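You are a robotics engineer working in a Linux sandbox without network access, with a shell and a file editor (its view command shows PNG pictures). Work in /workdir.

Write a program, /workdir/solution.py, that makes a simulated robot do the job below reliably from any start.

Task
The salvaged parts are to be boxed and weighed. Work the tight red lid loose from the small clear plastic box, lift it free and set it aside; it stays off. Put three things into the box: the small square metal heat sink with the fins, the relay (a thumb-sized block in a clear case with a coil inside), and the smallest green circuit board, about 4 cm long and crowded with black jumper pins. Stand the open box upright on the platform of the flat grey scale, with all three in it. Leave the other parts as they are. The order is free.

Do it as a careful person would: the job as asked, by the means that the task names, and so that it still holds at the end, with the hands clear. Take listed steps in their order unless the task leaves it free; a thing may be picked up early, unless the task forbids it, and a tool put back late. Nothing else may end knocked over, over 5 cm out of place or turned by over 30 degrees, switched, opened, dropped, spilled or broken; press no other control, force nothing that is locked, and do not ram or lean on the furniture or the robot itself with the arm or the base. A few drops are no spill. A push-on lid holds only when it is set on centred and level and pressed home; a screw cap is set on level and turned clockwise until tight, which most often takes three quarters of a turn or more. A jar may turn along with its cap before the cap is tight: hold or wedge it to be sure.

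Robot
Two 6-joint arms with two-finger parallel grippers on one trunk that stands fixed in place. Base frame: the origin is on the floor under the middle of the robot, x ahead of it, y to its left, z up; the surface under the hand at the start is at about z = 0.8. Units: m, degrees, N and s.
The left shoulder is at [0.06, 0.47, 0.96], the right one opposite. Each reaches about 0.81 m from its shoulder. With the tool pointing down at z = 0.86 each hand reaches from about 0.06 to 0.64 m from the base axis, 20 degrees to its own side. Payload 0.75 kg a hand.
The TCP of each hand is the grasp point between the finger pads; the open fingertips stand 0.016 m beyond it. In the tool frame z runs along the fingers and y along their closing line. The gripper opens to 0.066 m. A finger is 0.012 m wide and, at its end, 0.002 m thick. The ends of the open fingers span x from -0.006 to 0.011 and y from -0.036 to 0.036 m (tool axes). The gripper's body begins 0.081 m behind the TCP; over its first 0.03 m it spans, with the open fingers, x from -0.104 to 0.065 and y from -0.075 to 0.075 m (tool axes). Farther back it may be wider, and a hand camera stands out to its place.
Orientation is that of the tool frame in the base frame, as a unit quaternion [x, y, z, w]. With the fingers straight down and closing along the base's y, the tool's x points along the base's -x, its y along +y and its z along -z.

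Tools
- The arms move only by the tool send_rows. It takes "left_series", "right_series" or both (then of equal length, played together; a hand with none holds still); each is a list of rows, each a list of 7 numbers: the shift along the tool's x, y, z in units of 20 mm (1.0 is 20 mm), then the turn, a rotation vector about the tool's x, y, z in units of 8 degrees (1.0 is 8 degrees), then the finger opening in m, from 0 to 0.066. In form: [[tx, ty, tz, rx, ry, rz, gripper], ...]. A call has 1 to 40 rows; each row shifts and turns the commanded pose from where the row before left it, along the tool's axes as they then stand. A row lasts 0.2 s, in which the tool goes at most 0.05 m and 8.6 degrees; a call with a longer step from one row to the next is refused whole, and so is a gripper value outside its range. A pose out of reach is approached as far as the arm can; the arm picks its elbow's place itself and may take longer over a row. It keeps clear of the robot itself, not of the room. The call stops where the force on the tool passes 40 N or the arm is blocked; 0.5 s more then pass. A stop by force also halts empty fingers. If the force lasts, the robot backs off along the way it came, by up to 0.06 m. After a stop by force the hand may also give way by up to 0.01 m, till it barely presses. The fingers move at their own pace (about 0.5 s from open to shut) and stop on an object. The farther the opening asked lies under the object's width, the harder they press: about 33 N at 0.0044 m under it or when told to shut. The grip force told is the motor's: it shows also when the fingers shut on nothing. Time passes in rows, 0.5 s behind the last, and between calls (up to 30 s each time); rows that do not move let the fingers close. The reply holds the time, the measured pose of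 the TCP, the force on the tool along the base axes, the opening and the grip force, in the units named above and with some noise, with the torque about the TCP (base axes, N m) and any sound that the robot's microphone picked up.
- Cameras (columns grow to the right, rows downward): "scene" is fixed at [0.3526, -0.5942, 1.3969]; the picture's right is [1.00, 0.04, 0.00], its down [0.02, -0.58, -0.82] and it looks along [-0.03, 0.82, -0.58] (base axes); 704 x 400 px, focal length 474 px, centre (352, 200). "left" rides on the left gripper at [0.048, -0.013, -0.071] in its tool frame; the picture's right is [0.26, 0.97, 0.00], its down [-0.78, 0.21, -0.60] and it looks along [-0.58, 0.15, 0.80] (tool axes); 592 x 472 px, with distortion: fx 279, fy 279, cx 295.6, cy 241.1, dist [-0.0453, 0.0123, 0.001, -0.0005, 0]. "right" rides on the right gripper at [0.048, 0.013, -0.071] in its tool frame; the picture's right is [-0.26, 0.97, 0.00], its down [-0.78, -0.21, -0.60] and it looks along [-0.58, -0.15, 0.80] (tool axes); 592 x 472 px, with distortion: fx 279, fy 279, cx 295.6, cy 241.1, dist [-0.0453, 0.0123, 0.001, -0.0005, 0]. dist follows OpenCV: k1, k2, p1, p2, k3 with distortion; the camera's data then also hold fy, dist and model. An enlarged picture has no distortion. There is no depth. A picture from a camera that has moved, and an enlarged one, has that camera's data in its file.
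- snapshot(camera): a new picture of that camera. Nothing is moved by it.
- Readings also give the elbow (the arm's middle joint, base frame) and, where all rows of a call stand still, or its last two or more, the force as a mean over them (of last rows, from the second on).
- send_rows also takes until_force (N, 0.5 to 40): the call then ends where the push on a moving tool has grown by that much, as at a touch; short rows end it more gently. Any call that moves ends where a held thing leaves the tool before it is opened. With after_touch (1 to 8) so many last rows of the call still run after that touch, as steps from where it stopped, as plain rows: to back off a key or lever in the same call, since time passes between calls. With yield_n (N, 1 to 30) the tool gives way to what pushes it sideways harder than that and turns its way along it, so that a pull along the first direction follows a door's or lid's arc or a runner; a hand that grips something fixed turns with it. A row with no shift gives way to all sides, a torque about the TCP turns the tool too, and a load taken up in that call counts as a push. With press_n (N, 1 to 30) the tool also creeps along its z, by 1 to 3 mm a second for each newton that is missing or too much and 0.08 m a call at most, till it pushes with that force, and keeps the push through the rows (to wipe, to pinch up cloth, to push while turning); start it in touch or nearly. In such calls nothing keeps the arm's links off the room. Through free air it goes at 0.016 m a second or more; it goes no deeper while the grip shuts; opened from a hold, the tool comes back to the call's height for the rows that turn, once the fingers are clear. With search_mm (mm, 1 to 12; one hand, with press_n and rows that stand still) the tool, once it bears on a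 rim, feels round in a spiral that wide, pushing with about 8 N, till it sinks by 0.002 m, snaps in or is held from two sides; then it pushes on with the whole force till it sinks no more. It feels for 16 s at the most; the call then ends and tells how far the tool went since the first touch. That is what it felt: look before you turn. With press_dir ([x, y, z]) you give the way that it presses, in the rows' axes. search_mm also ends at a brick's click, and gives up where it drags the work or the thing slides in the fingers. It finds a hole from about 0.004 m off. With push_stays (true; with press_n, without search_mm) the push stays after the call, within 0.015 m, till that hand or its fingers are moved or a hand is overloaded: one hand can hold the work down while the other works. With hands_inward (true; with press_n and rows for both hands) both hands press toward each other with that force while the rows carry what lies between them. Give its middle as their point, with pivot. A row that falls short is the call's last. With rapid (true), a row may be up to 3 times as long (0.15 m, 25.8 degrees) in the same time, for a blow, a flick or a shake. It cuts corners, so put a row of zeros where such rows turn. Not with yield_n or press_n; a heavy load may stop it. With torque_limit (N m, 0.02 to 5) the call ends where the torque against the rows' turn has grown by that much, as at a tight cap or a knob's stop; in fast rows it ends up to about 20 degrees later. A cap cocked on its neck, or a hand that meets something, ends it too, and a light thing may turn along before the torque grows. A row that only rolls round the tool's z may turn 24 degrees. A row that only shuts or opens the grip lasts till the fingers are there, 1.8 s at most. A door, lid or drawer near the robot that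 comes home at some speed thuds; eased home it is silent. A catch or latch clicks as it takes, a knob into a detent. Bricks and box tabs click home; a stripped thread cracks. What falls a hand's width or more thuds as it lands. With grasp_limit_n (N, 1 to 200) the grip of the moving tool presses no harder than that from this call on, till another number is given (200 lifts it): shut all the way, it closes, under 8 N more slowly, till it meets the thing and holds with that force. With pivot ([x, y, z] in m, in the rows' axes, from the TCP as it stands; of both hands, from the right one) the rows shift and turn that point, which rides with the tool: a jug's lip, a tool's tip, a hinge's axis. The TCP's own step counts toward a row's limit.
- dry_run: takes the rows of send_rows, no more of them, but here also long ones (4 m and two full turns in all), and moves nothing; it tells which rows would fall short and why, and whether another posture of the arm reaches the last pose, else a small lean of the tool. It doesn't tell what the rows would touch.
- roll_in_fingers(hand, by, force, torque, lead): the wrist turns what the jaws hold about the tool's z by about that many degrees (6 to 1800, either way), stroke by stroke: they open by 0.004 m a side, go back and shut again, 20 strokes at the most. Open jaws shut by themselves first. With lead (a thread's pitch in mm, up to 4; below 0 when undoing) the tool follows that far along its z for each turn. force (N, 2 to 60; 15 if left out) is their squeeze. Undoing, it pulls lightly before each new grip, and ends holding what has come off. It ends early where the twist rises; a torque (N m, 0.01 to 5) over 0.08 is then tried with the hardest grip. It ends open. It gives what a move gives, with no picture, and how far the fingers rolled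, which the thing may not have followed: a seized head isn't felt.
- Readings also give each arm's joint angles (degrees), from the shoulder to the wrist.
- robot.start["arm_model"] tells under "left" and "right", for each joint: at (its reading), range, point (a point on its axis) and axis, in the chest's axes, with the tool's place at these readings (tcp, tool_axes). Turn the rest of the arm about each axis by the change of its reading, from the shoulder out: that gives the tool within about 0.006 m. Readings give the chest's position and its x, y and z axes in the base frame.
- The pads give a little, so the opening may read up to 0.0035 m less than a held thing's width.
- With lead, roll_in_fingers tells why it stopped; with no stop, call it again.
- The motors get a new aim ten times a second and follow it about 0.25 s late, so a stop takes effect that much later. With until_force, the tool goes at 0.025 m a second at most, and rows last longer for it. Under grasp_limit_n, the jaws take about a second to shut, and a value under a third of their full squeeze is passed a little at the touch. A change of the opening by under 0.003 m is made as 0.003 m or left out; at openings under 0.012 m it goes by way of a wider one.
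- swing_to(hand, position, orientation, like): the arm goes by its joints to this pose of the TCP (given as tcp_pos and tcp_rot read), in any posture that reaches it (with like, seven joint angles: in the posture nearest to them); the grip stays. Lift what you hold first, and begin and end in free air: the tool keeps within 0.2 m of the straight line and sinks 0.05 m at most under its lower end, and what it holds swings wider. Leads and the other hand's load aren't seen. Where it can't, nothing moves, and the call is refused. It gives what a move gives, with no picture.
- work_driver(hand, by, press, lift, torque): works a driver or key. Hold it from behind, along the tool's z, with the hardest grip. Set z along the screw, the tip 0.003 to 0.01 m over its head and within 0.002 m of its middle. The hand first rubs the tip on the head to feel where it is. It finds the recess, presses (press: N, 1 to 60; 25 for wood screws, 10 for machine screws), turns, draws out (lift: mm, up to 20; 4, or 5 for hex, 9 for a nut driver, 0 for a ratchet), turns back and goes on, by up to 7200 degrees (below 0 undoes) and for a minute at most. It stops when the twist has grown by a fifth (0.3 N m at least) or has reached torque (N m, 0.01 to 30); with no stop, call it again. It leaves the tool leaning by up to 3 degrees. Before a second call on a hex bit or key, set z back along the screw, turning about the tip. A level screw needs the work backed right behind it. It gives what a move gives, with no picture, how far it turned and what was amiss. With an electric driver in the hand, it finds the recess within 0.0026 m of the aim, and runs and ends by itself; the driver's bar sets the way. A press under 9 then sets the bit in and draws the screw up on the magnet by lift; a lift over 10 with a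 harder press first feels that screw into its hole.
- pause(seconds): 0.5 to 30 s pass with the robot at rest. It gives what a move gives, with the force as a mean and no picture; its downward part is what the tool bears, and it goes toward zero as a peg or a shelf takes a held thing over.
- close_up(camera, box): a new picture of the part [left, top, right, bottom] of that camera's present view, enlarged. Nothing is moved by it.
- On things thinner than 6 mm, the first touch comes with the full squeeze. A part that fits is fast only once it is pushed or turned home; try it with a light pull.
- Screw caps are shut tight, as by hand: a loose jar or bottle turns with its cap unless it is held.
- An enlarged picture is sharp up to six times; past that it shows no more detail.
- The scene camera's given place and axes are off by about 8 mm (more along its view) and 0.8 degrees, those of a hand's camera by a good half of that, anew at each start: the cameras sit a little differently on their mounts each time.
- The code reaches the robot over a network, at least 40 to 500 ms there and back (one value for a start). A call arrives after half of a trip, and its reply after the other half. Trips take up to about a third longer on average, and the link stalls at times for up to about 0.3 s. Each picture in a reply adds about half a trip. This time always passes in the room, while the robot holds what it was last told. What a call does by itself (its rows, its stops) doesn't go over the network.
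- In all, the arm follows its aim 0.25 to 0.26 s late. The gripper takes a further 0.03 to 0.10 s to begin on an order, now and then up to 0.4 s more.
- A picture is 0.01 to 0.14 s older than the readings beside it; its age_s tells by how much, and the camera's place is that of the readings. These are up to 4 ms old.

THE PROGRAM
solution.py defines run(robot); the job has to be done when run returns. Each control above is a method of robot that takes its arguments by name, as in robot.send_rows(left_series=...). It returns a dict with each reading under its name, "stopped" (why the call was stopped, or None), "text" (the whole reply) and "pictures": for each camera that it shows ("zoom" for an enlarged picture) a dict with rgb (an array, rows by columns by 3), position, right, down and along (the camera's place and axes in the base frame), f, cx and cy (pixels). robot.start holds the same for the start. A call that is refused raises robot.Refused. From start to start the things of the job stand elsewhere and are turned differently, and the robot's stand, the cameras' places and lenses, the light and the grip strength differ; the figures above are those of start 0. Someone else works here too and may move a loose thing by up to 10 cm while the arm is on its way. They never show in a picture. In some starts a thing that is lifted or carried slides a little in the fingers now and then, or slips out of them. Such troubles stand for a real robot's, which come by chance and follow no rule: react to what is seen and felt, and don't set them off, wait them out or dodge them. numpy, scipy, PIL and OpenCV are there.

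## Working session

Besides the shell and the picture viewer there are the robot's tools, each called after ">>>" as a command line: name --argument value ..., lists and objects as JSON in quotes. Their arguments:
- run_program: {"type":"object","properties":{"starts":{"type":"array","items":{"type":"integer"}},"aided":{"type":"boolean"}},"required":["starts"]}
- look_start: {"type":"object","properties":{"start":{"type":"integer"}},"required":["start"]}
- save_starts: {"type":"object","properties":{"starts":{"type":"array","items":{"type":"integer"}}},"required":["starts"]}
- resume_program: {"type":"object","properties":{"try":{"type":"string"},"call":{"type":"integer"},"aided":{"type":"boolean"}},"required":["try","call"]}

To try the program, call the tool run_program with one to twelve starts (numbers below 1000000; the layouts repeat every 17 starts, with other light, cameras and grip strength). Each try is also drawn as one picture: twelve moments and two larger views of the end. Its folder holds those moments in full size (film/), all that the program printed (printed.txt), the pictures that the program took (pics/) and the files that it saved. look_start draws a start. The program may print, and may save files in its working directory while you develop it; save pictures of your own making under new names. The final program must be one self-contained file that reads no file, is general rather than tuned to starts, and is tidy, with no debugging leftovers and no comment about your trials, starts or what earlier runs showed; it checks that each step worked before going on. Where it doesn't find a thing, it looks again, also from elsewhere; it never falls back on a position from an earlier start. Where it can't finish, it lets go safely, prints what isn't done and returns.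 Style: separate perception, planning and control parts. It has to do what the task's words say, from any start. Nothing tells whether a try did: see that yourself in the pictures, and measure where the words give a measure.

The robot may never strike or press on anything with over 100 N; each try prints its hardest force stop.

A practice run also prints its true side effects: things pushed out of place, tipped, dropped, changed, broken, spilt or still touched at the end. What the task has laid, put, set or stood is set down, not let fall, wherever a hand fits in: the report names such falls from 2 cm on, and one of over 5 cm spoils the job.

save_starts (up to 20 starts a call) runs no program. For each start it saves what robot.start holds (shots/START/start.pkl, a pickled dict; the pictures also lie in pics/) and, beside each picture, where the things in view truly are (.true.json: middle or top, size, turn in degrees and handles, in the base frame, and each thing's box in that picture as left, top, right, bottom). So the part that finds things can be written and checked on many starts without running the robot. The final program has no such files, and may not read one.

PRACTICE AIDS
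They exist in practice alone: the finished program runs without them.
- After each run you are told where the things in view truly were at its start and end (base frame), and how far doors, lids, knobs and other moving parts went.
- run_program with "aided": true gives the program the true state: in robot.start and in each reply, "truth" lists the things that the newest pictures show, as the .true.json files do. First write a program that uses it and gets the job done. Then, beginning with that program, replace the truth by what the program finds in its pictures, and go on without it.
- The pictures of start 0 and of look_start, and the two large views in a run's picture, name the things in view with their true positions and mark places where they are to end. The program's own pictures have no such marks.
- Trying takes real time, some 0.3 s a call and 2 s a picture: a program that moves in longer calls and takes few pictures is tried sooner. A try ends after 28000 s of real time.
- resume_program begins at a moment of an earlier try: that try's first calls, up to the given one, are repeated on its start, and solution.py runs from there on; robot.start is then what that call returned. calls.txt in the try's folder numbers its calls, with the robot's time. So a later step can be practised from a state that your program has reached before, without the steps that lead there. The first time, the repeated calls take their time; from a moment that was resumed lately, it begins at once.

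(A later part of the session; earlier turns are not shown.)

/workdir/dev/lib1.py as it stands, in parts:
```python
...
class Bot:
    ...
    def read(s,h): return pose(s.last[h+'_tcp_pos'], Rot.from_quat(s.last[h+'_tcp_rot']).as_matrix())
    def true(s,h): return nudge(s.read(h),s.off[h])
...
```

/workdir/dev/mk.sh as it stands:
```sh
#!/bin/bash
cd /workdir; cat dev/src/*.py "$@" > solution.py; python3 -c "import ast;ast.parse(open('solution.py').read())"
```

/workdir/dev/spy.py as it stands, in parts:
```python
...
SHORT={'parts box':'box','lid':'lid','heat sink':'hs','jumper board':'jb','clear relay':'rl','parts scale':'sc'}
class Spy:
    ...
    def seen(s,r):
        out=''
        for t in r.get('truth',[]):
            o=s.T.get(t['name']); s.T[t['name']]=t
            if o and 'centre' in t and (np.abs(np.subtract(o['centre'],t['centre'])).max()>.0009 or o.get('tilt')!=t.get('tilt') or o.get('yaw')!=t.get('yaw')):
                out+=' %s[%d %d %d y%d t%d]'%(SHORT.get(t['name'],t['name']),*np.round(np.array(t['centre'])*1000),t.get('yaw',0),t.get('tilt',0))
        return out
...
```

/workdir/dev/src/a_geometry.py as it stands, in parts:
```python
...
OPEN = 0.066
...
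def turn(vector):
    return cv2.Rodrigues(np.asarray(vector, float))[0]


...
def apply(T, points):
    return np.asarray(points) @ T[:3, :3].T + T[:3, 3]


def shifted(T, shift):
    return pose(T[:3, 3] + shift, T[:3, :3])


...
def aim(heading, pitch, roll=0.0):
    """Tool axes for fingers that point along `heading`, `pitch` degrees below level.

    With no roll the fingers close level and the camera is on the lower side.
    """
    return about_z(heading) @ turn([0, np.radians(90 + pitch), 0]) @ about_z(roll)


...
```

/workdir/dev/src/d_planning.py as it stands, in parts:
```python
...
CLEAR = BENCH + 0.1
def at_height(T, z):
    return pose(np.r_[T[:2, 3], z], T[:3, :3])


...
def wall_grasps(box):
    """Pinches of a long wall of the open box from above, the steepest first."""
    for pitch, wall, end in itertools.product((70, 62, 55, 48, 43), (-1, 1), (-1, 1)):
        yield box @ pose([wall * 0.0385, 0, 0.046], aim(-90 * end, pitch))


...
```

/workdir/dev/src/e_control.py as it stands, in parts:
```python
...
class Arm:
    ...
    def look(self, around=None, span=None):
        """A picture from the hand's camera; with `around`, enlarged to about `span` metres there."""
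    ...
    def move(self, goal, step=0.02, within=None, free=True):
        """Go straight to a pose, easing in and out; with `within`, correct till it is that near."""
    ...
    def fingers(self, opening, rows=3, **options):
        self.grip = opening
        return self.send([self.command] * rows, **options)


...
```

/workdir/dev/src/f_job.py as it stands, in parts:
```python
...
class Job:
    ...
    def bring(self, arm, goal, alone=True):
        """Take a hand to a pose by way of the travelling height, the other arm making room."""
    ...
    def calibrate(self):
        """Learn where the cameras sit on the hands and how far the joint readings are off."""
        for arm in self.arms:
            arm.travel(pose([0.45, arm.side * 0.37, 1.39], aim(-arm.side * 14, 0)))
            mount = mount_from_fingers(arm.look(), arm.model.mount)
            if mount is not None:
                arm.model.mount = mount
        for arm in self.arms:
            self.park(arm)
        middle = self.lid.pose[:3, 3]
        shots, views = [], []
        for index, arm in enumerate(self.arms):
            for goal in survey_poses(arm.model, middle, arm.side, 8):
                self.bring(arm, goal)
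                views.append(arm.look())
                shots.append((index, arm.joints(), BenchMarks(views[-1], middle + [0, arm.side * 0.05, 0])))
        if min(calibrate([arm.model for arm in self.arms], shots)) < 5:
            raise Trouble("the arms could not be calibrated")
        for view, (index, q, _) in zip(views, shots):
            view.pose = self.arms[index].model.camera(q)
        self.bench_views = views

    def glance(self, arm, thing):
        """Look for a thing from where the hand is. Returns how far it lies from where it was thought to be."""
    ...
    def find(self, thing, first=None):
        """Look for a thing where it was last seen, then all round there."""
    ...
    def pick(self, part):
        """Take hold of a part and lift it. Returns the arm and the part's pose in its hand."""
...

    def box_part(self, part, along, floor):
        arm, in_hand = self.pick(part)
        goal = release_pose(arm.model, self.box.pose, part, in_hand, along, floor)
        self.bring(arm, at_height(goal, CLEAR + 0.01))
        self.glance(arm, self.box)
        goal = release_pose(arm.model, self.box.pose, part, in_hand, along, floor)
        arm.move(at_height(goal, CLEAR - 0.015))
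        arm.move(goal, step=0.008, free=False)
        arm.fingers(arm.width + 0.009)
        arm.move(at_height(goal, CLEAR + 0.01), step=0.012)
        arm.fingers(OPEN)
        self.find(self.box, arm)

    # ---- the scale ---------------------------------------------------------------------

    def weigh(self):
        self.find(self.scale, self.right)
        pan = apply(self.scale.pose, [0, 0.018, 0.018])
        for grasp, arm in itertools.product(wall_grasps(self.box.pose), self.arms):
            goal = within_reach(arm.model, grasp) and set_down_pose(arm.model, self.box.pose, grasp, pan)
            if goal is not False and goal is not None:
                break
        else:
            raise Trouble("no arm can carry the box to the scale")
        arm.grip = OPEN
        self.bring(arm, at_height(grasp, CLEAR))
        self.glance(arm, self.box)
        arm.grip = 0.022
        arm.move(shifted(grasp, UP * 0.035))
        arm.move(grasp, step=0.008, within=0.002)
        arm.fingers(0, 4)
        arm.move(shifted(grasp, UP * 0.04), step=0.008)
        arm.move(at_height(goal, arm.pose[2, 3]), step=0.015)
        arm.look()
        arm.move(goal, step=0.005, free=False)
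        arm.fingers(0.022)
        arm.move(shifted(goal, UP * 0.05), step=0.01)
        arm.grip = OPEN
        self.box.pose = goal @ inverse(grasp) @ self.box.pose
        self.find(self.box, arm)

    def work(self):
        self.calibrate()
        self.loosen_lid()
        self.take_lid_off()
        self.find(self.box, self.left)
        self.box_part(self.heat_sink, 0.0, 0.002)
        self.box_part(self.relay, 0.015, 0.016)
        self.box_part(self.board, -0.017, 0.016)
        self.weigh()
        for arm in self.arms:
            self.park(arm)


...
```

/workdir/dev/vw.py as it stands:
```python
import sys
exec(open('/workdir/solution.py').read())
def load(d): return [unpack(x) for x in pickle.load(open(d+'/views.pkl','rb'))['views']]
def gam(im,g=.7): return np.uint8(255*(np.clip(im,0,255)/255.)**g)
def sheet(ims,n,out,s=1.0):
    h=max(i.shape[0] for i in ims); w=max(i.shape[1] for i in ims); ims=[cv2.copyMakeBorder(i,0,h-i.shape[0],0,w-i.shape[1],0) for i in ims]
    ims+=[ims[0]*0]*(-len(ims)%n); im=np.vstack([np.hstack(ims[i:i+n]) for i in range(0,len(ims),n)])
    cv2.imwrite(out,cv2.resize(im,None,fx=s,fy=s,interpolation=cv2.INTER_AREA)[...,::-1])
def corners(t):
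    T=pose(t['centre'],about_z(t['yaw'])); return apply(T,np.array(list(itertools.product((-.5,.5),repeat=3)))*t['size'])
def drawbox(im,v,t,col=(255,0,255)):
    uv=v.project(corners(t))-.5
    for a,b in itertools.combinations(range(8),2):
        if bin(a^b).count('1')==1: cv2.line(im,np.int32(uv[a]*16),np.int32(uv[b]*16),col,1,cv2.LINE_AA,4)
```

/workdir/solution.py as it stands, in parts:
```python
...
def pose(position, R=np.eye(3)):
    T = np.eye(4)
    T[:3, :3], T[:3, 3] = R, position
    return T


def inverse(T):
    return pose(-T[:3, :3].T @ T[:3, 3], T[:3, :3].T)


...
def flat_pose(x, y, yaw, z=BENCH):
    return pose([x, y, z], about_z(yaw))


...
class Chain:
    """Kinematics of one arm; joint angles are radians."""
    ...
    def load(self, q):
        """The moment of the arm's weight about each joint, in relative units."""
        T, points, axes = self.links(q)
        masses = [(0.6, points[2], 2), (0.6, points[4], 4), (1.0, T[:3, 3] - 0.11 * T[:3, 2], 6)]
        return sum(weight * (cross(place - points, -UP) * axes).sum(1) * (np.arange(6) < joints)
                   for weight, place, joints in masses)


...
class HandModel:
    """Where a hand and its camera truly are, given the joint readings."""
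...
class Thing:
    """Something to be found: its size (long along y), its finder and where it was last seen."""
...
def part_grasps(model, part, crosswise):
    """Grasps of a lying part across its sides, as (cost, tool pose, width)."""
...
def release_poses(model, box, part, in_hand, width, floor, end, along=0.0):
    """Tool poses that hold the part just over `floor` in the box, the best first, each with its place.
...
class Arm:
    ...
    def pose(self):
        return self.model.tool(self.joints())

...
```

```bash
cd /workdir && cat > /tmp/r.py <<'E'
exec(open('/workdir/solution.py').read())
import pickle,time,json
relay=Thing('r',(0.026,0.036,0.021),None,None); board=Thing('b',(0.027,0.039,0.019),None,None); hs=Thing('h',(.04,.04,.014),None,None)
for s in range(17):
    st=pickle.load(open(f'/workdir/shots/{s}/start.pkl','rb'))
    T={t['name']:t for c in('scene','left','right') for t in json.load(open(f'/workdir/shots/{s}/pics/000_{c}.true.json'))['things']}
    M={h:HandModel(Chain(st['arm_model'][h],pose(st['chest position'])),np.eye(4)) for h in('left','right')}
    c=T['lid']['centre']; box=flat_pose(*c[:2],0); o=''
    for part,n,dy,ends,fl in((relay,'clear relay',0,(-1,1),.002),(board,'jumper board',90,(-1,1),.002),(hs,'heat sink',0,(0,),.022)):
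        if n not in T: o+=' | ?'; continue
        part.pose=flat_pose(*T[n]['centre'][:2],T[n]['yaw']+dy)
        g=sorted([(*x,h) for h in M for x in part_grasps(M[h],part,part is not relay)],key=lambda o:o[0])
        if not g: o+=' | %s none'%part.name; continue
        _,G,w,h=g[0]; ih=inverse(G)@part.pose; o+=' | %s %s %s w%.0f p%.0f'%(part.name,np.round(part.pose[:2,3]*1000),h[0],w*1000,np.degrees(np.arcsin(-G[2,2])))
        for e in ends:
          t=time.time(); r=next(release_poses(M[h],box,part,ih,w,fl,e),None)
          o+=' none' if r is None else ' [%.0f p%.0f t%.0f]'%(r[1]*1000,np.degrees(np.arcsin(-r[0][2,2])),np.degrees(np.arccos(min(1,(r[0]@ih)[2,2]))))
    print(s,c[:2],np.round(st['chest position'],3)[:2],o)
E
python3 /tmp/r.py
```

```text
0 [0.42, 0.13] [-0.  0.]  | r [598. 142.] l w26 p70 [-24 p86 t20] [24 p86 t20] | b [552. 258.] l w27 p90 [-24 p82 t8] [24 p82 t8] | h [467. 363.] l w40 p90 [0 p90 t0]
1 [0.42, 0.03] [ 0. -0.]  | r [598.  42.] l w26 p38 [-24 p86 t49] [24 p86 t49] | b [573. 151.] l w39 p82 [-24 p78 t14] [23 p70 t17] | h [489. 220.] l w40 p90 [0 p90 t0]
2 [0.42, 0.08] [ 0. -0.]  | r [598.  92.] l w26 p58 [-24 p86 t30] [24 p86 t30] | b [553. 200.] l w27 p90 [-24 p82 t8] [24 p82 t8] | h [431. 198.] l w40 p90 [0 p90 t0]
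3 [0.42, 0.08] [-0.  0.]  | r [598.  92.] l w26 p58 [-24 p86 t30] [24 p86 t30] | b [546. 208.] l w27 p90 [-24 p82 t8] [24 p82 t8] | h [351. 240.] l w40 p90 [0 p90 t0]
4 [0.42, 0.08] [-0.  0.]  | r [598.  92.] l w26 p58 [-24 p86 t30] [24 p86 t30] | b [571. 187.] l w27 p86 [-24 p82 t9] [24 p82 t9] | h [374. 247.] l w40 p90 [0 p90 t0]
5 [0.47, 0.08] [0. 0.]  | r [648.  92.] l w26 p38 [-24 p86 t49] [24 p86 t49] | b [583. 205.] l w27 p86 [-24 p82 t9] [24 p82 t9] | h [403. 288.] l w40 p90 [0 p90 t0]
6 [0.42, 0.13] [0. 0.]  | r [598. 142.] l w26 p70 [-24 p86 t20] [24 p86 t20] | b [554. 245.] l w27 p90 [-24 p82 t8] [24 p82 t8] | h [476. 286.] l w40 p90 [0 p90 t0]
7 [0.47, 0.08] [0. 0.]  | r [648.  92.] l w26 p38 [-24 p86 t49] [24 p86 t49] | b [595. 212.] l w39 p82 [-24 p78 t14] [24 p78 t14] | h [487. 320.] l w40 p90 [0 p90 t0]
8 [0.42, 0.03] [ 0. -0.]  | r [598.  42.] l w26 p38 [-24 p86 t49] [24 p86 t49] | b [542. 160.] l w27 p90 [-24 p82 t8] [24 p82 t8] | h [335. 219.] l w40 p90 [0 p90 t0]
9 [0.42, 0.13] [0. 0.]  | r [598. 142.] l w26 p70 [-24 p86 t20] [24 p86 t20] | b [552. 216.] l w27 p90 [-24 p82 t8] [24 p82 t8] | h [343. 358.] l w40 p90 [0 p90 t0]
10 [0.42, 0.08] [-0.  0.]  | r [598.  92.] l w26 p58 [-24 p86 t30] [24 p86 t30] | b [557. 192.] l w27 p90 [-24 p82 t8] [24 p82 t8] | h [405. 228.] l w40 p90 [0 p90 t0]
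11 [0.47, 0.13] [0. 0.]  | r [648. 142.] l w26 p54 [-24 p86 t34] [24 p86 t34] | b [599. 253.] l w27 p86 [-24 p82 t9] [24 p82 t9] | h [444. 362.] l w40 p90 [0 p90 t0]
12 [0.47, 0.13] [0. 0.]  | r [648. 142.] l w26 p54 [-24 p86 t34] [24 p86 t34] | b [617. 232.] l w39 p82 [-24 p78 t14] [24 p78 t14] | h [401. 382.] l w40 p90 [0 p90 t0]
13 [0.42, 0.08] [ 0. -0.]  | r [598.  92.] l w26 p58 [-24 p86 t30] [24 p86 t30] | b [560. 223.] l w27 p90 [-24 p82 t8] [24 p82 t8] | h [421. 323.] l w40 p90 [0 p90 t0]
14 [0.42, -0.02] [0. 0.]  | r [598.  -8.] r w26 p42 [-24 p86 t45] [24 p82 t41] | b [537.  71.] l w27 p70 [-24 p74 t18] [22 p86 t18] | h [382. 253.] l w40 p90 [0 p82 t8]
15 [0.47, 0.08] [-0. -0.]  | r [648.  92.] l w26 p38 [-24 p86 t49] [24 p86 t49] | b [616. 184.] l w27 p66 [-24 p86 t24] [24 p86 t24] | h [457. 337.] l w40 p90 [0 p90 t0]
16 [0.42, 0.08] [-0.  0.]  | r [598.  92.] l w26 p58 [-24 p86 t30] [24 p86 t30] | b [555. 197.] l w27 p90 [-24 p82 t8] [24 p82 t8] | h [406. 277.] l w40 p90 [0 p90 t0]
```

```bash
cd /workdir && python3 - <<'E'
p='dev/src/d_planning.py'; s=open(p).read()
s=s.replace('''    """Pinches of a long wall of the open box from above, the steepest first."""
    for pitch, wall, end in itertools.product((70, 62, 55, 48, 43), (-1, 1), (-1, 1)):
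        yield box @ pose([wall * 0.0385, 0, 0.046], aim(-90 * end, pitch))
''','''    """Pinches of a long wall of the open box, leaning as the wall does, the steepest first."""
    for wall, pitch, end in itertools.product((-1, 1), (78, 70, 62, 55, 48, 43), (-1, 1)):
        yield box @ pose([wall * 0.0385, 0, 0.046], turn([0, np.radians(11 * wall), 0]) @ aim(-90 * end, pitch))
''')
open(p,'w').write(s)
p='dev/src/f_job.py'; s=open(p).read()
a=s.index('    def box_part'); b=s.index('    # ---- the scale')
s=s[:a]+'''    def box_part(self, part, end, floor):
        arm, in_hand = self.pick(part)
        width = arm.width + 0.001
        goal, _ = next(release_poses(arm.model, self.box.pose, part, in_hand, width, floor, end))
        self.bring(arm, at_height(goal, CLEAR + 0.01))
        self.glance(arm, self.box)
        goal, _ = next(release_poses(arm.model, self.box.pose, part, in_hand, width, floor, end))
        arm.move(at_height(goal, CLEAR - 0.015))
        arm.move(goal, step=0.008, free=False)
        arm.fingers(arm.width + 0.007)
        arm.move(shifted(at_height(goal, CLEAR + 0.01), apply(self.box.pose, [0, -0.008 * end, 0]) - self.box.pose[:3, 3]), step=0.012)
        arm.fingers(OPEN)
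        self.find(self.box, arm)

'''+s[b:]
s=s.replace('''        self.box_part(self.heat_sink, 0.0, 0.002)
        self.box_part(self.relay, 0.015, 0.016)
        self.box_part(self.board, -0.017, 0.016)
''','''        self.box_part(self.relay, -1, 0.003)
        self.box_part(self.board, 1, 0.003)
        self.box_part(self.heat_sink, 0, 0.023)
''')
s=s.replace("        arm.look()\n        arm.move(goal, step=0.005","        arm.move(goal, step=0.005")
open(p,'w').write(s)
p='dev/spy.py'; s=open(p).read()
s=s.replace("            if o and 'centre' in t and (","            if o and 'centre' in t and (t['name'] in SHORT or np.abs(np.subtract(o['centre'],t['centre'])).max()>.003 and not t['name'].startswith(('aa b','black w'))) and (")
open(p,'w').write(s)
E
dev/mk.sh dev/spy.py dev/stub.py; for i in 0 1 5 7 11 12 14 15; do python3 dev/fake.py $i 2>&1 | tail -1; done
```

```text
(no output)
```

>>> run_program --starts '[100,101,103,114,116,109]' --aided true

```text
start 100: the program ran to its end; ended at 266 s after 144 calls; force stops 0; side effects: none; picture: runs/033_start100/film.png
truly, at the start (base frame, m): parts box middle [0.47, 0.08, 0.826], turned -90.0 degrees; heat sink middle [0.457, 0.337, 0.807], turned -13.0 degrees; jumper board middle [0.616, 0.184, 0.811], turned 102.0 degrees; clear relay middle [0.648, 0.092, 0.812], turned -83.0 degrees; parts scale pan top [0.448, -0.15, 0.818], turned -90.0 degrees; parts scale tare button middle [0.344, -0.205, 0.819], slid to -0.0 (shut 0.0, open 0.002); parts scale middle [0.43, -0.15, 0.809], turned -90.0 degrees; lid middle [0.47, 0.08, 0.851], turned -90.0 degrees; edge connector adapter middle [0.6, 0.101, 0.804], turned -95.0 degrees
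truly, at the end (base frame, m): parts box middle [0.446, -0.147, 0.844], turned -92.0 degrees; heat sink middle [0.451, -0.145, 0.849], turned -10.0 degrees; jumper board middle [0.458, -0.129, 0.832], turned 178.0 degrees; clear relay middle [0.455, -0.168, 0.832], turned -92.0 degrees; parts scale pan top [0.448, -0.15, 0.818], turned -90.0 degrees; lid middle [0.383, 0.247, 0.818], turned -93.0 degrees; parts scale tare button middle [0.344, -0.205, 0.819], slid to -0.0 (shut 0.0, open 0.002); cell contact slider middle [0.6, -0.309, 0.839], slid to 0.0 (shut 0.0, open 0.007); cell tester load key middle [0.618, -0.359, 0.828], slid to -0.0 (shut 0.0, open 0.002); aa battery middle [0.61, -0.427, 0.807], turned 0.0 degrees; aa battery middle [0.61, -0.455, 0.807], turned 0.0 degrees; aa battery middle [0.61, -0.483, 0.807], turned 0.0 degrees; parts scale middle [0.43, -0.15, 0.809], turned -90.0 degrees; cell tester middle [0.63, -0.335, 0.821], turned -90.0 degrees; board with two cracked joints middle [0.63, -0.585, 0.805], turned -86.0 degrees
truly, parts that move: parts scale tare button slides from 0 (shut) to 2 (open) mm: -0 at the start, -0 to -0 on the way, -0 at the end; cell contact slider slides from 0 (shut) to 7 (open) mm: 0 at the start, 0 to 0 on the way, 0 at the end; cell tester load key slides from 0 (shut) to 2 (open) mm: -0 at the start, -0 to -0 on the way, -0 at the end; chip tester power switch slides from 0 (shut) to 12 (open) mm: 0 at the start, 0 to 0 on the way, 0 at the end; test socket lid turns from 0 (shut) to 105 (open) degrees: -0 at the start, -0 to -0 on the way, -0 at the end; chip tester test key slides from 0 (shut) to 2 (open) mm: -0 at the start, -0 to -0 on the way, -0 at the end

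start 101: the program ran to its end; ended at 275 s after 141 calls; force stops 0; side effects: none; picture: runs/033_start101/film.png
truly, at the start (base frame, m): parts box middle [0.42, 0.08, 0.826], turned -90.0 degrees; heat sink middle [0.406, 0.277, 0.807], turned -99.0 degrees; jumper board middle [0.555, 0.197, 0.811], turned 22.0 degrees; clear relay middle [0.598, 0.092, 0.812], turned -83.0 degrees; parts scale pan top [0.398, -0.15, 0.818], turned -90.0 degrees; lid middle [0.42, 0.08, 0.851], turned -90.0 degrees; parts scale middle [0.38, -0.15, 0.809], turned -90.0 degrees; parts scale tare button middle [0.294, -0.205, 0.819], slid to -0.0 (shut 0.0, open 0.002); edge connector adapter middle [0.55, 0.101, 0.804], turned -95.0 degrees; 20-pin memory chip marked 006 middle [0.554, 0.05, 0.805], turned -102.0 degrees; 20-pin memory chip marked 005 middle [0.564, 0.049, 0.805], turned -112.0 degrees; printer port bracket middle [0.627, 0.178, 0.813], turned -82.0 degrees; tin signal modulator middle [0.578, -0.043, 0.813], turned -98.0 degrees; 16-pin memory chip middle [0.578, 0.046, 0.805], turned -98.0 degrees; red wire middle [0.581, -0.067, 0.803]; orange wire middle [0.589, -0.066, 0.805]
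truly, at the end (base frame, m): parts box middle [0.398, -0.151, 0.844], turned -88.0 degrees; heat sink middle [0.4, -0.151, 0.849], turned -87.0 degrees; jumper board middle [0.397, -0.128, 0.832], turned 0.0 degrees; clear relay middle [0.396, -0.175, 0.832], turned -92.0 degrees; parts scale pan top [0.398, -0.15, 0.818], turned -90.0 degrees; lid middle [0.297, 0.233, 0.818], turned -93.0 degrees; cell contact slider middle [0.55, -0.309, 0.839], slid to 0.0 (shut 0.0, open 0.007); cell tester load key middle [0.568, -0.359, 0.828], slid to -0.0 (shut 0.0, open 0.002); aa battery middle [0.56, -0.427, 0.807], turned 0.0 degrees; aa battery middle [0.56, -0.455, 0.807], turned 0.0 degrees; aa battery middle [0.56, -0.483, 0.807], turned 0.0 degrees; cell tester middle [0.58, -0.335, 0.821], turned -90.0 degrees; parts scale middle [0.38, -0.15, 0.809], turned -90.0 degrees; chip tester middle [0.595, 0.52, 0.828], turned -90.0 degrees; test socket lid middle [0.613, 0.556, 0.853], turned to -0.0 degrees (shut 0.0, open 105.0); board with two cracked joints middle [0.58, -0.585, 0.805], turned -86.0 degrees
truly, parts that move: parts scale tare button slides from 0 (shut) to 2 (open) mm: -0 at the start, -0 to -0 on the way, -0 at the end; test socket lid turns from 0 (shut) to 105 (open) degrees: -0 at the start, -0 to -0 on the way, -0 at the end; cell contact slider slides from 0 (shut) to 7 (open) mm: 0 at the start, 0 to 0 on the way, 0 at the end; cell tester load key slides from 0 (shut) to 2 (open) mm: -0 at the start, -0 to -0 on the way, -0 at the end; chip tester power switch slides from 0 (shut) to 12 (open) mm: 0 at the start, 0 to 0 on the way, 0 at the end; chip tester test key slides from 0 (shut) to 2 (open) mm: -0 at the start, -0 to -0 on the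 way, -0 at the end

start 103: the program ran to its end; ended at 265 s after 144 calls; force stops 0; side effects: none; picture: runs/033_start103/film.png
truly, at the start (base frame, m): parts box middle [0.42, 0.03, 0.826], turned -90.0 degrees; heat sink middle [0.489, 0.22, 0.807], turned 37.0 degrees; jumper board middle [0.573, 0.151, 0.811], turned -113.0 degrees; clear relay middle [0.598, 0.042, 0.812], turned -83.0 degrees; parts scale pan top [0.398, -0.2, 0.818], turned -90.0 degrees; lid middle [0.42, 0.03, 0.851], turned -90.0 degrees; parts scale middle [0.38, -0.2, 0.809], turned -90.0 degrees; parts scale tare button middle [0.294, -0.255, 0.819], slid to -0.0 (shut 0.0, open 0.002); 20-pin memory chip marked 006 middle [0.554, 0.0, 0.805], turned -102.0 degrees; tin signal modulator middle [0.578, -0.093, 0.813], turned -98.0 degrees; 20-pin memory chip marked 005 middle [0.564, -0.001, 0.805], turned -112.0 degrees; red wire middle [0.581, -0.117, 0.803]; orange wire middle [0.589, -0.116, 0.805]; 16-pin memory chip middle [0.578, -0.004, 0.805], turned -98.0 degrees; edge connector adapter middle [0.55, 0.051, 0.804], turned -95.0 degrees; blue wire middle [0.59, -0.131, 0.804]
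truly, at the end (base frame, m): parts box middle [0.395, -0.2, 0.844], turned -88.0 degrees; heat sink middle [0.393, -0.189, 0.829], turned 88.0 degrees; jumper board middle [0.555, 0.176, 0.811], turned -115.0 degrees; clear relay middle [0.393, -0.223, 0.832], turned -92.0 degrees; parts scale pan top [0.398, -0.2, 0.818], turned -90.0 degrees; parts scale tare button middle [0.294, -0.255, 0.819], slid to -0.0 (shut 0.0, open 0.002); cell contact slider middle [0.55, -0.359, 0.839], slid to 0.0 (shut 0.0, open 0.007); chip tester power switch middle [0.567, 0.444, 0.845], slid to 0.0 (shut 0.0, open 0.012); lid middle [0.335, 0.199, 0.818], turned -91.0 degrees; cell tester load key middle [0.568, -0.409, 0.828], slid to -0.0 (shut 0.0, open 0.002); parts scale middle [0.38, -0.2, 0.809], turned -90.0 degrees; chip tester test key middle [0.568, 0.512, 0.84], slid to -0.0 (shut 0.0, open 0.002); aa battery middle [0.56, -0.477, 0.807], turned 0.0 degrees; cell tester middle [0.58, -0.385, 0.821], turned -90.0 degrees; aa battery middle [0.56, -0.505, 0.807], turned 0.0 degrees; test socket lid middle [0.613, 0.506, 0.853], turned to -0.0 degrees (shut 0.0, open 105.0)
truly, parts that move: parts scale tare button slides from 0 (shut) to 2 (open) mm: -0 at the start, -0 to -0 on the way, -0 at the end; chip tester power switch slides from 0 (shut) to 12 (open) mm: 0 at the start, 0 to 0 on the way, 0 at the end; chip tester test key slides from 0 (shut) to 2 (open) mm: -0 at the start, -0 to -0 on the way, -0 at the end; test socket lid turns from 0 (shut) to 105 (open) degrees: -0 at the start, -0 to -0 on the way, -0 at the end; cell contact slider slides from 0 (shut) to 7 (open) mm: 0 at the start, 0 to 0 on the way, 0 at the end; cell tester load key slides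 from 0 (shut) to 2 (open) mm: -0 at the start, -0 to -0 on the way, -0 at the end

start 114: the program ran to its end; ended at 315 s after 153 calls; force stops 5, the hardest at 51 N; side effects: parts box tipped; picture: runs/033_start114/film.png
truly, at the start (base frame, m): parts box middle [0.47, 0.13, 0.826], turned -90.0 degrees; heat sink middle [0.401, 0.382, 0.807], turned 166.0 degrees; jumper board middle [0.617, 0.232, 0.811], turned -104.0 degrees; clear relay middle [0.648, 0.142, 0.812], turned -83.0 degrees; parts scale pan top [0.448, -0.1, 0.818], turned -90.0 degrees; parts scale tare button middle [0.344, -0.155, 0.819], slid to -0.0 (shut 0.0, open 0.002); parts scale middle [0.43, -0.1, 0.809], turned -90.0 degrees; lid middle [0.47, 0.13, 0.851], turned -90.0 degrees; chip tester power switch middle [0.617, 0.544, 0.845], slid to 0.0 (shut 0.0, open 0.012); edge connector adapter middle [0.6, 0.151, 0.804], turned -95.0 degrees; printer port bracket middle [0.677, 0.228, 0.813], turned -82.0 degrees; tin signal modulator middle [0.628, 0.007, 0.813], turned -98.0 degrees; chip tester middle [0.645, 0.57, 0.828], turned -90.0 degrees; 20-pin memory chip marked 006 middle [0.604, 0.1, 0.805], turned -102.0 degrees; red wire middle [0.631, -0.017, 0.803]
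truly, at the end (base frame, m): parts box middle [0.445, 0.226, 0.838], turned -140.0 degrees; heat sink middle [0.429, -0.106, 0.825], turned 160.0 degrees; jumper board middle [0.433, 0.139, 0.816], turned 177.0 degrees; clear relay middle [0.393, 0.134, 0.81], turned 110.0 degrees; parts scale pan top [0.448, -0.1, 0.818], turned -90.0 degrees; lid middle [0.46, 0.208, 0.845], turned -140.0 degrees; parts scale tare button middle [0.344, -0.155, 0.819], slid to -0.0 (shut 0.0, open 0.002); aa battery middle [0.61, -0.405, 0.807], turned 0.0 degrees; aa battery middle [0.61, -0.433, 0.807], turned 0.0 degrees; aa battery middle [0.61, -0.377, 0.807], turned 0.0 degrees; cell contact slider middle [0.6, -0.259, 0.839], slid to 0.0 (shut 0.0, open 0.007); cell tester load key middle [0.618, -0.309, 0.828], slid to -0.0 (shut 0.0, open 0.002); cell tester middle [0.63, -0.285, 0.821], turned -90.0 degrees; board with two cracked joints middle [0.63, -0.535, 0.805], turned -86.0 degrees; parts scale middle [0.43, -0.1, 0.809], turned -90.0 degrees; solder reel middle [0.595, -0.635, 0.812], turned -82.0 degrees
truly, parts that move: parts scale tare button slides from 0 (shut) to 2 (open) mm: -0 at the start, -0 to -0 on the way, -0 at the end; chip tester power switch slides from 0 (shut) to 12 (open) mm: 0 at the start, 0 to 0 on the way, 0 at the end; cell contact slider slides from 0 (shut) to 7 (open) mm: 0 at the start, 0 to 0 on the way, 0 at the end; cell tester load key slides from 0 (shut) to 2 (open) mm: -0 at the start, -0 to -0 on the way, -0 at the end; chip tester test key slides from 0 (shut) to 2 (open) mm: -0 at the start, -0 to -0 on the way, -0 at the end; test socket lid turns from 0 (shut) to 105 (open) degrees: -0 at the start, -0 to -0 on the way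, -0 at the end

start 116: the program crashed; ended at 220 s after 106 calls; force stops 0; side effects: none; picture: runs/033_start116/film.png
truly, at the start (base frame, m): parts box middle [0.42, -0.02, 0.826], turned -90.0 degrees; heat sink middle [0.382, 0.253, 0.807], turned -175.0 degrees; jumper board middle [0.537, 0.071, 0.811], turned -87.0 degrees; clear relay middle [0.598, -0.008, 0.812], turned -83.0 degrees; parts scale pan top [0.398, -0.25, 0.818], turned -90.0 degrees; lid middle [0.42, -0.02, 0.851], turned -90.0 degrees; parts scale middle [0.38, -0.25, 0.809], turned -90.0 degrees; parts scale tare button middle [0.294, -0.305, 0.819], slid to -0.0 (shut 0.0, open 0.002); tin signal modulator middle [0.578, -0.143, 0.813], turned -98.0 degrees; 20-pin memory chip marked 006 middle [0.554, -0.049, 0.805], turned -102.0 degrees; red wire middle [0.581, -0.167, 0.803]; 20-pin memory chip marked 005 middle [0.564, -0.05, 0.805], turned -112.0 degrees; orange wire middle [0.589, -0.166, 0.805]; blue wire middle [0.59, -0.181, 0.804]; 16-pin memory chip middle [0.578, -0.054, 0.805], turned -98.0 degrees; black wire middle [0.601, -0.172, 0.807]
truly, at the end (base frame, m): parts box middle [0.422, -0.019, 0.826], turned -90.0 degrees; heat sink middle [0.382, 0.26, 0.807], turned -177.0 degrees; jumper board middle [0.425, 0.001, 0.814], turned 1.0 degrees; clear relay middle [0.418, -0.042, 0.814], turned -94.0 degrees; parts scale pan top [0.398, -0.25, 0.818], turned -90.0 degrees; edge connector adapter middle [0.55, 0.002, 0.804], turned -95.0 degrees; 20-pin memory chip marked 006 middle [0.554, -0.049, 0.805], turned -102.0 degrees; 20-pin memory chip marked 005 middle [0.564, -0.05, 0.805], turned -112.0 degrees; 16-pin memory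 chip middle [0.578, -0.054, 0.805], turned -98.0 degrees; lid middle [0.332, 0.15, 0.818], turned -92.0 degrees; slot cover middle [0.597, -0.078, 0.805], turned -59.0 degrees; glue flake middle [0.521, -0.167, 0.802], turned -70.0 degrees; nylon plug middle [0.618, -0.055, 0.808], turned -66.0 degrees; tin signal modulator middle [0.578, -0.143, 0.813], turned -98.0 degrees; small zip bag middle [0.617, -0.098, 0.803], turned -89.0 degrees; printer port bracket middle [0.627, 0.078, 0.813], turned -82.0 degrees
truly, parts that move: parts scale tare button slides from 0 (shut) to 2 (open) mm: -0 at the start, -0 to -0 on the way, -0 at the end; chip tester test key slides from 0 (shut) to 2 (open) mm: -0 at the start, -0 to -0 on the way, -0 at the end; test socket lid turns from 0 (shut) to 105 (open) degrees: -0 at the start, -0 to -0 on the way, -0 at the end; cell contact slider slides from 0 (shut) to 7 (open) mm: 0 at the start, 0 to 0 on the way, 0 at the end; cell tester load key slides from 0 (shut) to 2 (open) mm: -0 at the start, -0 to -0 on the way, -0 at the end; chip tester power switch slides from 0 (shut) to 12 (open) mm: 0 at the start, 0 to 0 on the way, 0 at the end
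Traceback (most recent call last):
  File "solution.py", line 1125, in run
    try: job.work()
         ~~~~~~~~^^
  File "solution.py", line 1035, in work
    self.box_part(self.board, 1, 0.003)
    ~~~~~~~~~~~~~^^^^^^^^^^^^^^^^^^^^^^
  File "solution.py", line 1115, in g
    try: return fn(*a,**k)
                ~~^^^^^^^^
  File "solution.py", line 998, in box_part
    arm.move(shifted(at_height(goal, CLEAR + 0.01), apply(self.box.pose, [0, -0.008 * end, 0]) - self.box.pose[:3, 3]), step=0.012)
    ~~~~~~~~^^^^^^^^^^^^^^^^^^^^^^^^^^^^^^^^^^^^^^^^^^^^^^^^^^^^^^^^^^^^^^^^^^^^^^^^^^^^^^^^^^^^^^^^^^^^^^^^^^^^^^^^^^^^^^^^^^^^^^^
  File "solution.py", line 793, in move
    stopped = self.follow([nudged(start, change * share) for share in eased(count)], free)
  File "solution.py", line 1083, in _arm_follow
    q0=s.joints(); s0=s.sense.copy(); r=_follow(s,path,free,**kw); q=s.joints(); g=s.chain.solve(path[-1],q+s.model.offsets)
                                        ~~~~~~~^^^^^^^^^^^^^^^^^^
  File "solution.py", line 776, in follow
    raise Trouble(f"the {self.name} arm cannot reach {goal[:3, 3].round(3)}")
<run_path>.Trouble: the left arm cannot reach [ 0.424 -0.012  0.91 ]

start 109: the program ran to its end; ended at 263 s after 141 calls; force stops 0; side effects: none; picture: runs/033_start109/film.png
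truly, at the start (base frame, m): parts box middle [0.47, 0.08, 0.826], turned -90.0 degrees; heat sink middle [0.487, 0.32, 0.807], turned -131.0 degrees; jumper board middle [0.595, 0.212, 0.811], turned -119.0 degrees; clear relay middle [0.648, 0.092, 0.812], turned -83.0 degrees; parts scale pan top [0.448, -0.15, 0.818], turned -90.0 degrees; parts scale tare button middle [0.344, -0.205, 0.819], slid to -0.0 (shut 0.0, open 0.002); parts scale middle [0.43, -0.15, 0.809], turned -90.0 degrees; lid middle [0.47, 0.08, 0.851], turned -90.0 degrees; edge connector adapter middle [0.6, 0.101, 0.804], turned -95.0 degrees; tin signal modulator middle [0.628, -0.043, 0.813], turned -98.0 degrees; 20-pin memory chip marked 006 middle [0.604, 0.05, 0.805], turned -102.0 degrees
truly, at the end (base frame, m): parts box middle [0.451, -0.149, 0.844], turned -93.0 degrees; heat sink middle [0.454, -0.146, 0.849], turned -91.0 degrees; jumper board middle [0.454, -0.125, 0.832], turned -91.0 degrees; clear relay middle [0.45, -0.177, 0.832], turned -93.0 degrees; parts scale pan top [0.448, -0.15, 0.818], turned -90.0 degrees; lid middle [0.381, 0.248, 0.818], turned -93.0 degrees; parts scale tare button middle [0.344, -0.205, 0.819], slid to -0.0 (shut 0.0, open 0.002); cell contact slider middle [0.6, -0.309, 0.839], slid to 0.0 (shut 0.0, open 0.007); cell tester load key middle [0.618, -0.359, 0.828], slid to -0.0 (shut 0.0, open 0.002); parts scale middle [0.43, -0.15, 0.809], turned -90.0 degrees; aa battery middle [0.61, -0.427, 0.807], turned 0.0 degrees; aa battery middle [0.61, -0.455, 0.807], turned 0.0 degrees; aa battery middle [0.61, -0.483, 0.807], turned 0.0 degrees; cell tester middle [0.63, -0.335, 0.821], turned -90.0 degrees; board with two cracked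 joints middle [0.63, -0.585, 0.805], turned -86.0 degrees
truly, parts that move: parts scale tare button slides from 0 (shut) to 2 (open) mm: -0 at the start, -0 to -0 on the way, -0 at the end; cell contact slider slides from 0 (shut) to 7 (open) mm: 0 at the start, 0 to 0 on the way, 0 at the end; cell tester load key slides from 0 (shut) to 2 (open) mm: -0 at the start, -0 to -0 on the way, -0 at the end; chip tester power switch slides from 0 (shut) to 12 (open) mm: 0 at the start, 0 to 0 on the way, 0 at the end; chip tester test key slides from 0 (shut) to 2 (open) mm: -0 at the start, -0 to -0 on the way, -0 at the end; test socket lid turns from 0 (shut) to 105 (open) degrees: -0 at the start, -0 to -0 on the way, -0 at the end
```

```bash
cd /workdir/runs && cat > /workdir/dev/lg.sh <<'E'
#!/bin/bash
# lg.sh dir from-pattern [count]
grep -v '      err' /workdir/runs/$1/log.txt | sed -E 's/ q\[[^]]*\]//; s/ +/ /g; s/pitch/pt/; s/\[ /[/g' | grep -A${3:-40} -m1 -- "$2" | cut -c1-190
E
chmod +x ../dev/lg.sh; ../dev/lg.sh 033_start103 '## /box_part:circuit board$' 22; echo; ../dev/lg.sh 033_start114 '## /loosen_lid$' 36; echo;  grep -n 'hs\[' 033_start116/log.txt | sed -E 's/ q\[[^]]*\]//' | cut -c1-200
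```

```text
## /box_part:circuit board
## /box_part:circuit board/pick:circuit board
## /box_part:circuit board/pick:circuit board/find:circuit board
90 t181 L n8 p[543.4 161.6 912.1] pt85 F[-25 16 -5] w66.1/0 
91 close_up left 
92 t182 L n3 p[569. 155.3 901.2] pt82 F[-29 18 -5] w66.1/0 
93 t183 L n2 p[567.1 157.4 885.4] pt83 F[9 -6 5] w66.1/0 
94 close_up left 
95 t184 L n3 p[573. 153.6 850.9] pt82 F[-12 7 2] w54.9/0 jb[555 176 811 y-115 t0] 
96 t186 L n5 p[575.3 151.9 825.9] pt81 F[6 -4 6] w54.9/0 
97 t187 L n2 p[574.5 151.5 825.1] pt81 F[-28 16 -1] w54.9/0 
98 t188 L n2 p[575.6 150.6 826.2] pt81 F[-18 11 0] w54.9/0 
99 t189 L n2 p[575.1 152. 823.6] pt81 F[11 -6 3] w54.9/0 
100 t191 L n4 p[573.7 152.3 821.5] pt82 F[2 0 3] w0.0/26 
101 t193 L n8 p[575.1 151.9 905.8] pt81 F[-6 2 -9] w0.0/26 
102 t195 L n8 p[419.9 54.3 907.3] pt90 F[8 -8 -5] w0.0/26 
103 close_up left 
104 t196 L n3 p[422.1 53.4 886.1] pt90 F[4 -5 6] w0.0/26 
105 t199 L n9 p[423.2 57.7 825.7] pt90 F[4 -5 5] w0.0/26 
106 t200 L n3 p[422.7 58.2 823.7] pt90 F[-5 5 3] w5.9/0 box[422 32 826 y-88 t0] rl[420 10 814 y-92 t0] 
107 t203 L n9 p[423.2 48.5 912.3] pt90 F[-4 5 -8] w5.9/0 
108 t204 L n3 p[423.4 47.1 915.9] pt89 F[20 -22 2] w66.1/0 
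## /box_part:circuit board/find:box

## /loosen_lid
## /loosen_lid/find:lid
40 t98 R n15 p[328.6 -420.6 1078.6] pt90 F[-12 -1 -10] w66.0/0 
41 t102 L n14 p[442.1 147.7 911.3] pt85 F[-14 13 0] w66.0/0 
42 snapshot left 
43 t107 L n19 p[469.1 208. 897.7] pt45 F[18 -6 -5] w66.0/0 
44 t109 L n5 p[467.8 209.2 819.8] pt45 F[3 0 5] w66.0/0 
45 t114 R n23 p[470.1 37.9 904.6] pt48 F[-21 -18 -1] w36.0/0 
46 t116 R n6 p[468.1 37.9 820.3] pt48 F[5 5 6] w36.0/0 
47 t118 L n4 p[468.5 179.9 821. ] pt45 F[-14 7 5] w66.0/0 
48 t120 R n4 p[472.2 63.7 818.1] pt48 F[-23 -22 4] w36.0/0 box[471 134 826 y-91 t0] lid[471 134 851 y-91 t0] 
49 t121 L n2 p[468.2 177. 820.3] pt45 F[-10 6 4] w66.0/0 
50 t122 L n2 p[470.3 173.3 821.3] pt45 F[-7 6 5] w66.0/0 box[471 133 827 y-94 t0] lid[471 133 852 y-94 t0] 
51 t123 L n2 p[471.1 170.9 820.7] pt45 F[-12 10 6] w66.0/0 box[471 132 827 y-97 t1] lid[471 132 852 y-97 t1] 
52 t125 L n2 p[473.8 168.4 820.8] pt45 F[-13 12 6] w66.0/0 box[473 131 828 y-99 t2] lid[474 131 853 y-99 t2] 
53 t126 L n2 p[475.9 166.2 820.6] pt45 F[-14 16 6] w66.0/0 box[475 130 828 y-99 t3] lid[476 129 853 y-99 t3] 
54 t127 L n2 p[477.3 165.2 820.3] pt45 F[-16 18 7] w66.0/0 box[476 129 828 y-99 t3] lid[477 129 853 y-99 t3] 
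55 t129 R n5 p[468.5 30.8 818. ] pt46 F[22 19 -8] w36.0/0 box[469 115 827 y-98 t1] lid[469 114 852 y-98 t1] 
56 t131 R n6 p[469.2 29. 898. ] pt46 F[1 1 -9] w36.0/0 box[469 114 827 y-98 t1] lid[470 114 852 y-98 t1] 
57 t133 L n7 p[468.5 213.2 822.9] pt46 F[15 -7 -10] w66.0/0 box[469 115 826 y-98 t0] lid[469 115 851 y-98 t0] 
58 t135 L n5 p[468.6 213.4 900.2] pt46 F[-1 1 -10] w66.0/0 
## /take_lid_off
## /take_lid_off/find:lid
59 t140 R n23 p[330.3 -419.6 1080.6] pt90 F[2 1 -10] w36.0/0 
60 t145 L n19 p[441.9 144.3 909.5] pt85 F[-14 13 -1] w66.0/0 
61 snapshot left 
62 t151 L n20 p[480.4 203.3 898. ] pt42 F[19 -5 -5] w66.0/0 
63 t152 L n4 p[481.8 206.5 854.4] pt42 F[4 -1 5] w66.0/0 
64 snapshot left 
65 t154 L n4 p[478.4 182.4 846.5] pt42 F[-15 6 4] w66.0/0 
66 t156 L n4 p[479.4 181.6 846.9] pt42 F[-14 5 5] w48.8/33 box[470 114 826 y-99 t0] lid[470 114 851 y-99 t0] 
67 t158 L n6 p[478.9 181. 877.8] pt42 F[0 0 -11] w48.8/33 box[470 114 857 y-99 t1] lid[470 114 882 y-99 t1] 
68 t161 L n11 p[393.5 350.4 878.4] pt42 F[15 -2 -8] w48.8/33 box[383 282 857 y-99 t0] lid[383 282 882 y-99 t0] 
69 t164 L n7 p[394.1 355.6 840.5] pt41 F[2 2 0] w49.0/33 box[383 287 835 y-100 t10] lid[384 291 860 y-100 t10] stopped in row 7 (left hand): the force on the tool passed its limit at 40 N (t
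70 t165 L n3 p[393.9 355.1 840.5] pt41 F[6 2 -3] w66.0/0 box[382 282 826 y-100 t0] lid[382 282 851 y-100 t0] 
71 t167 L n3 p[400.4 376.4 856.7] pt41 F[-2 -1 -11] w66.0/0 
## /find:box

114:66 t145    L n3 p[334.8 240.6 829.6] pitch42 F[ 11  -4 -10] w65.7/0  hs[382 260 807 y-177 t0] 
```

```bash
cd /workdir && cat > /tmp/v1.py <<'E'
exec(open('/workdir/dev/vw.py').read())
ims=[]
for r in('033_start100','033_start101','033_start116','033_start109'):
    vs=load('runs/'+r)
    sel=[v for v in vs[16:] if 'pick:relay' in v.stage][:2]+[v for v in vs[16:] if 'pick:circ' in v.stage][:1]
    ims+=[cv2.resize(v.rgb,(592,472)) for v in sel]
sheet(ims,3,'/tmp/a.png',1)
E
python3 /tmp/v1.py | tail -22
```

```text
(no output)
```

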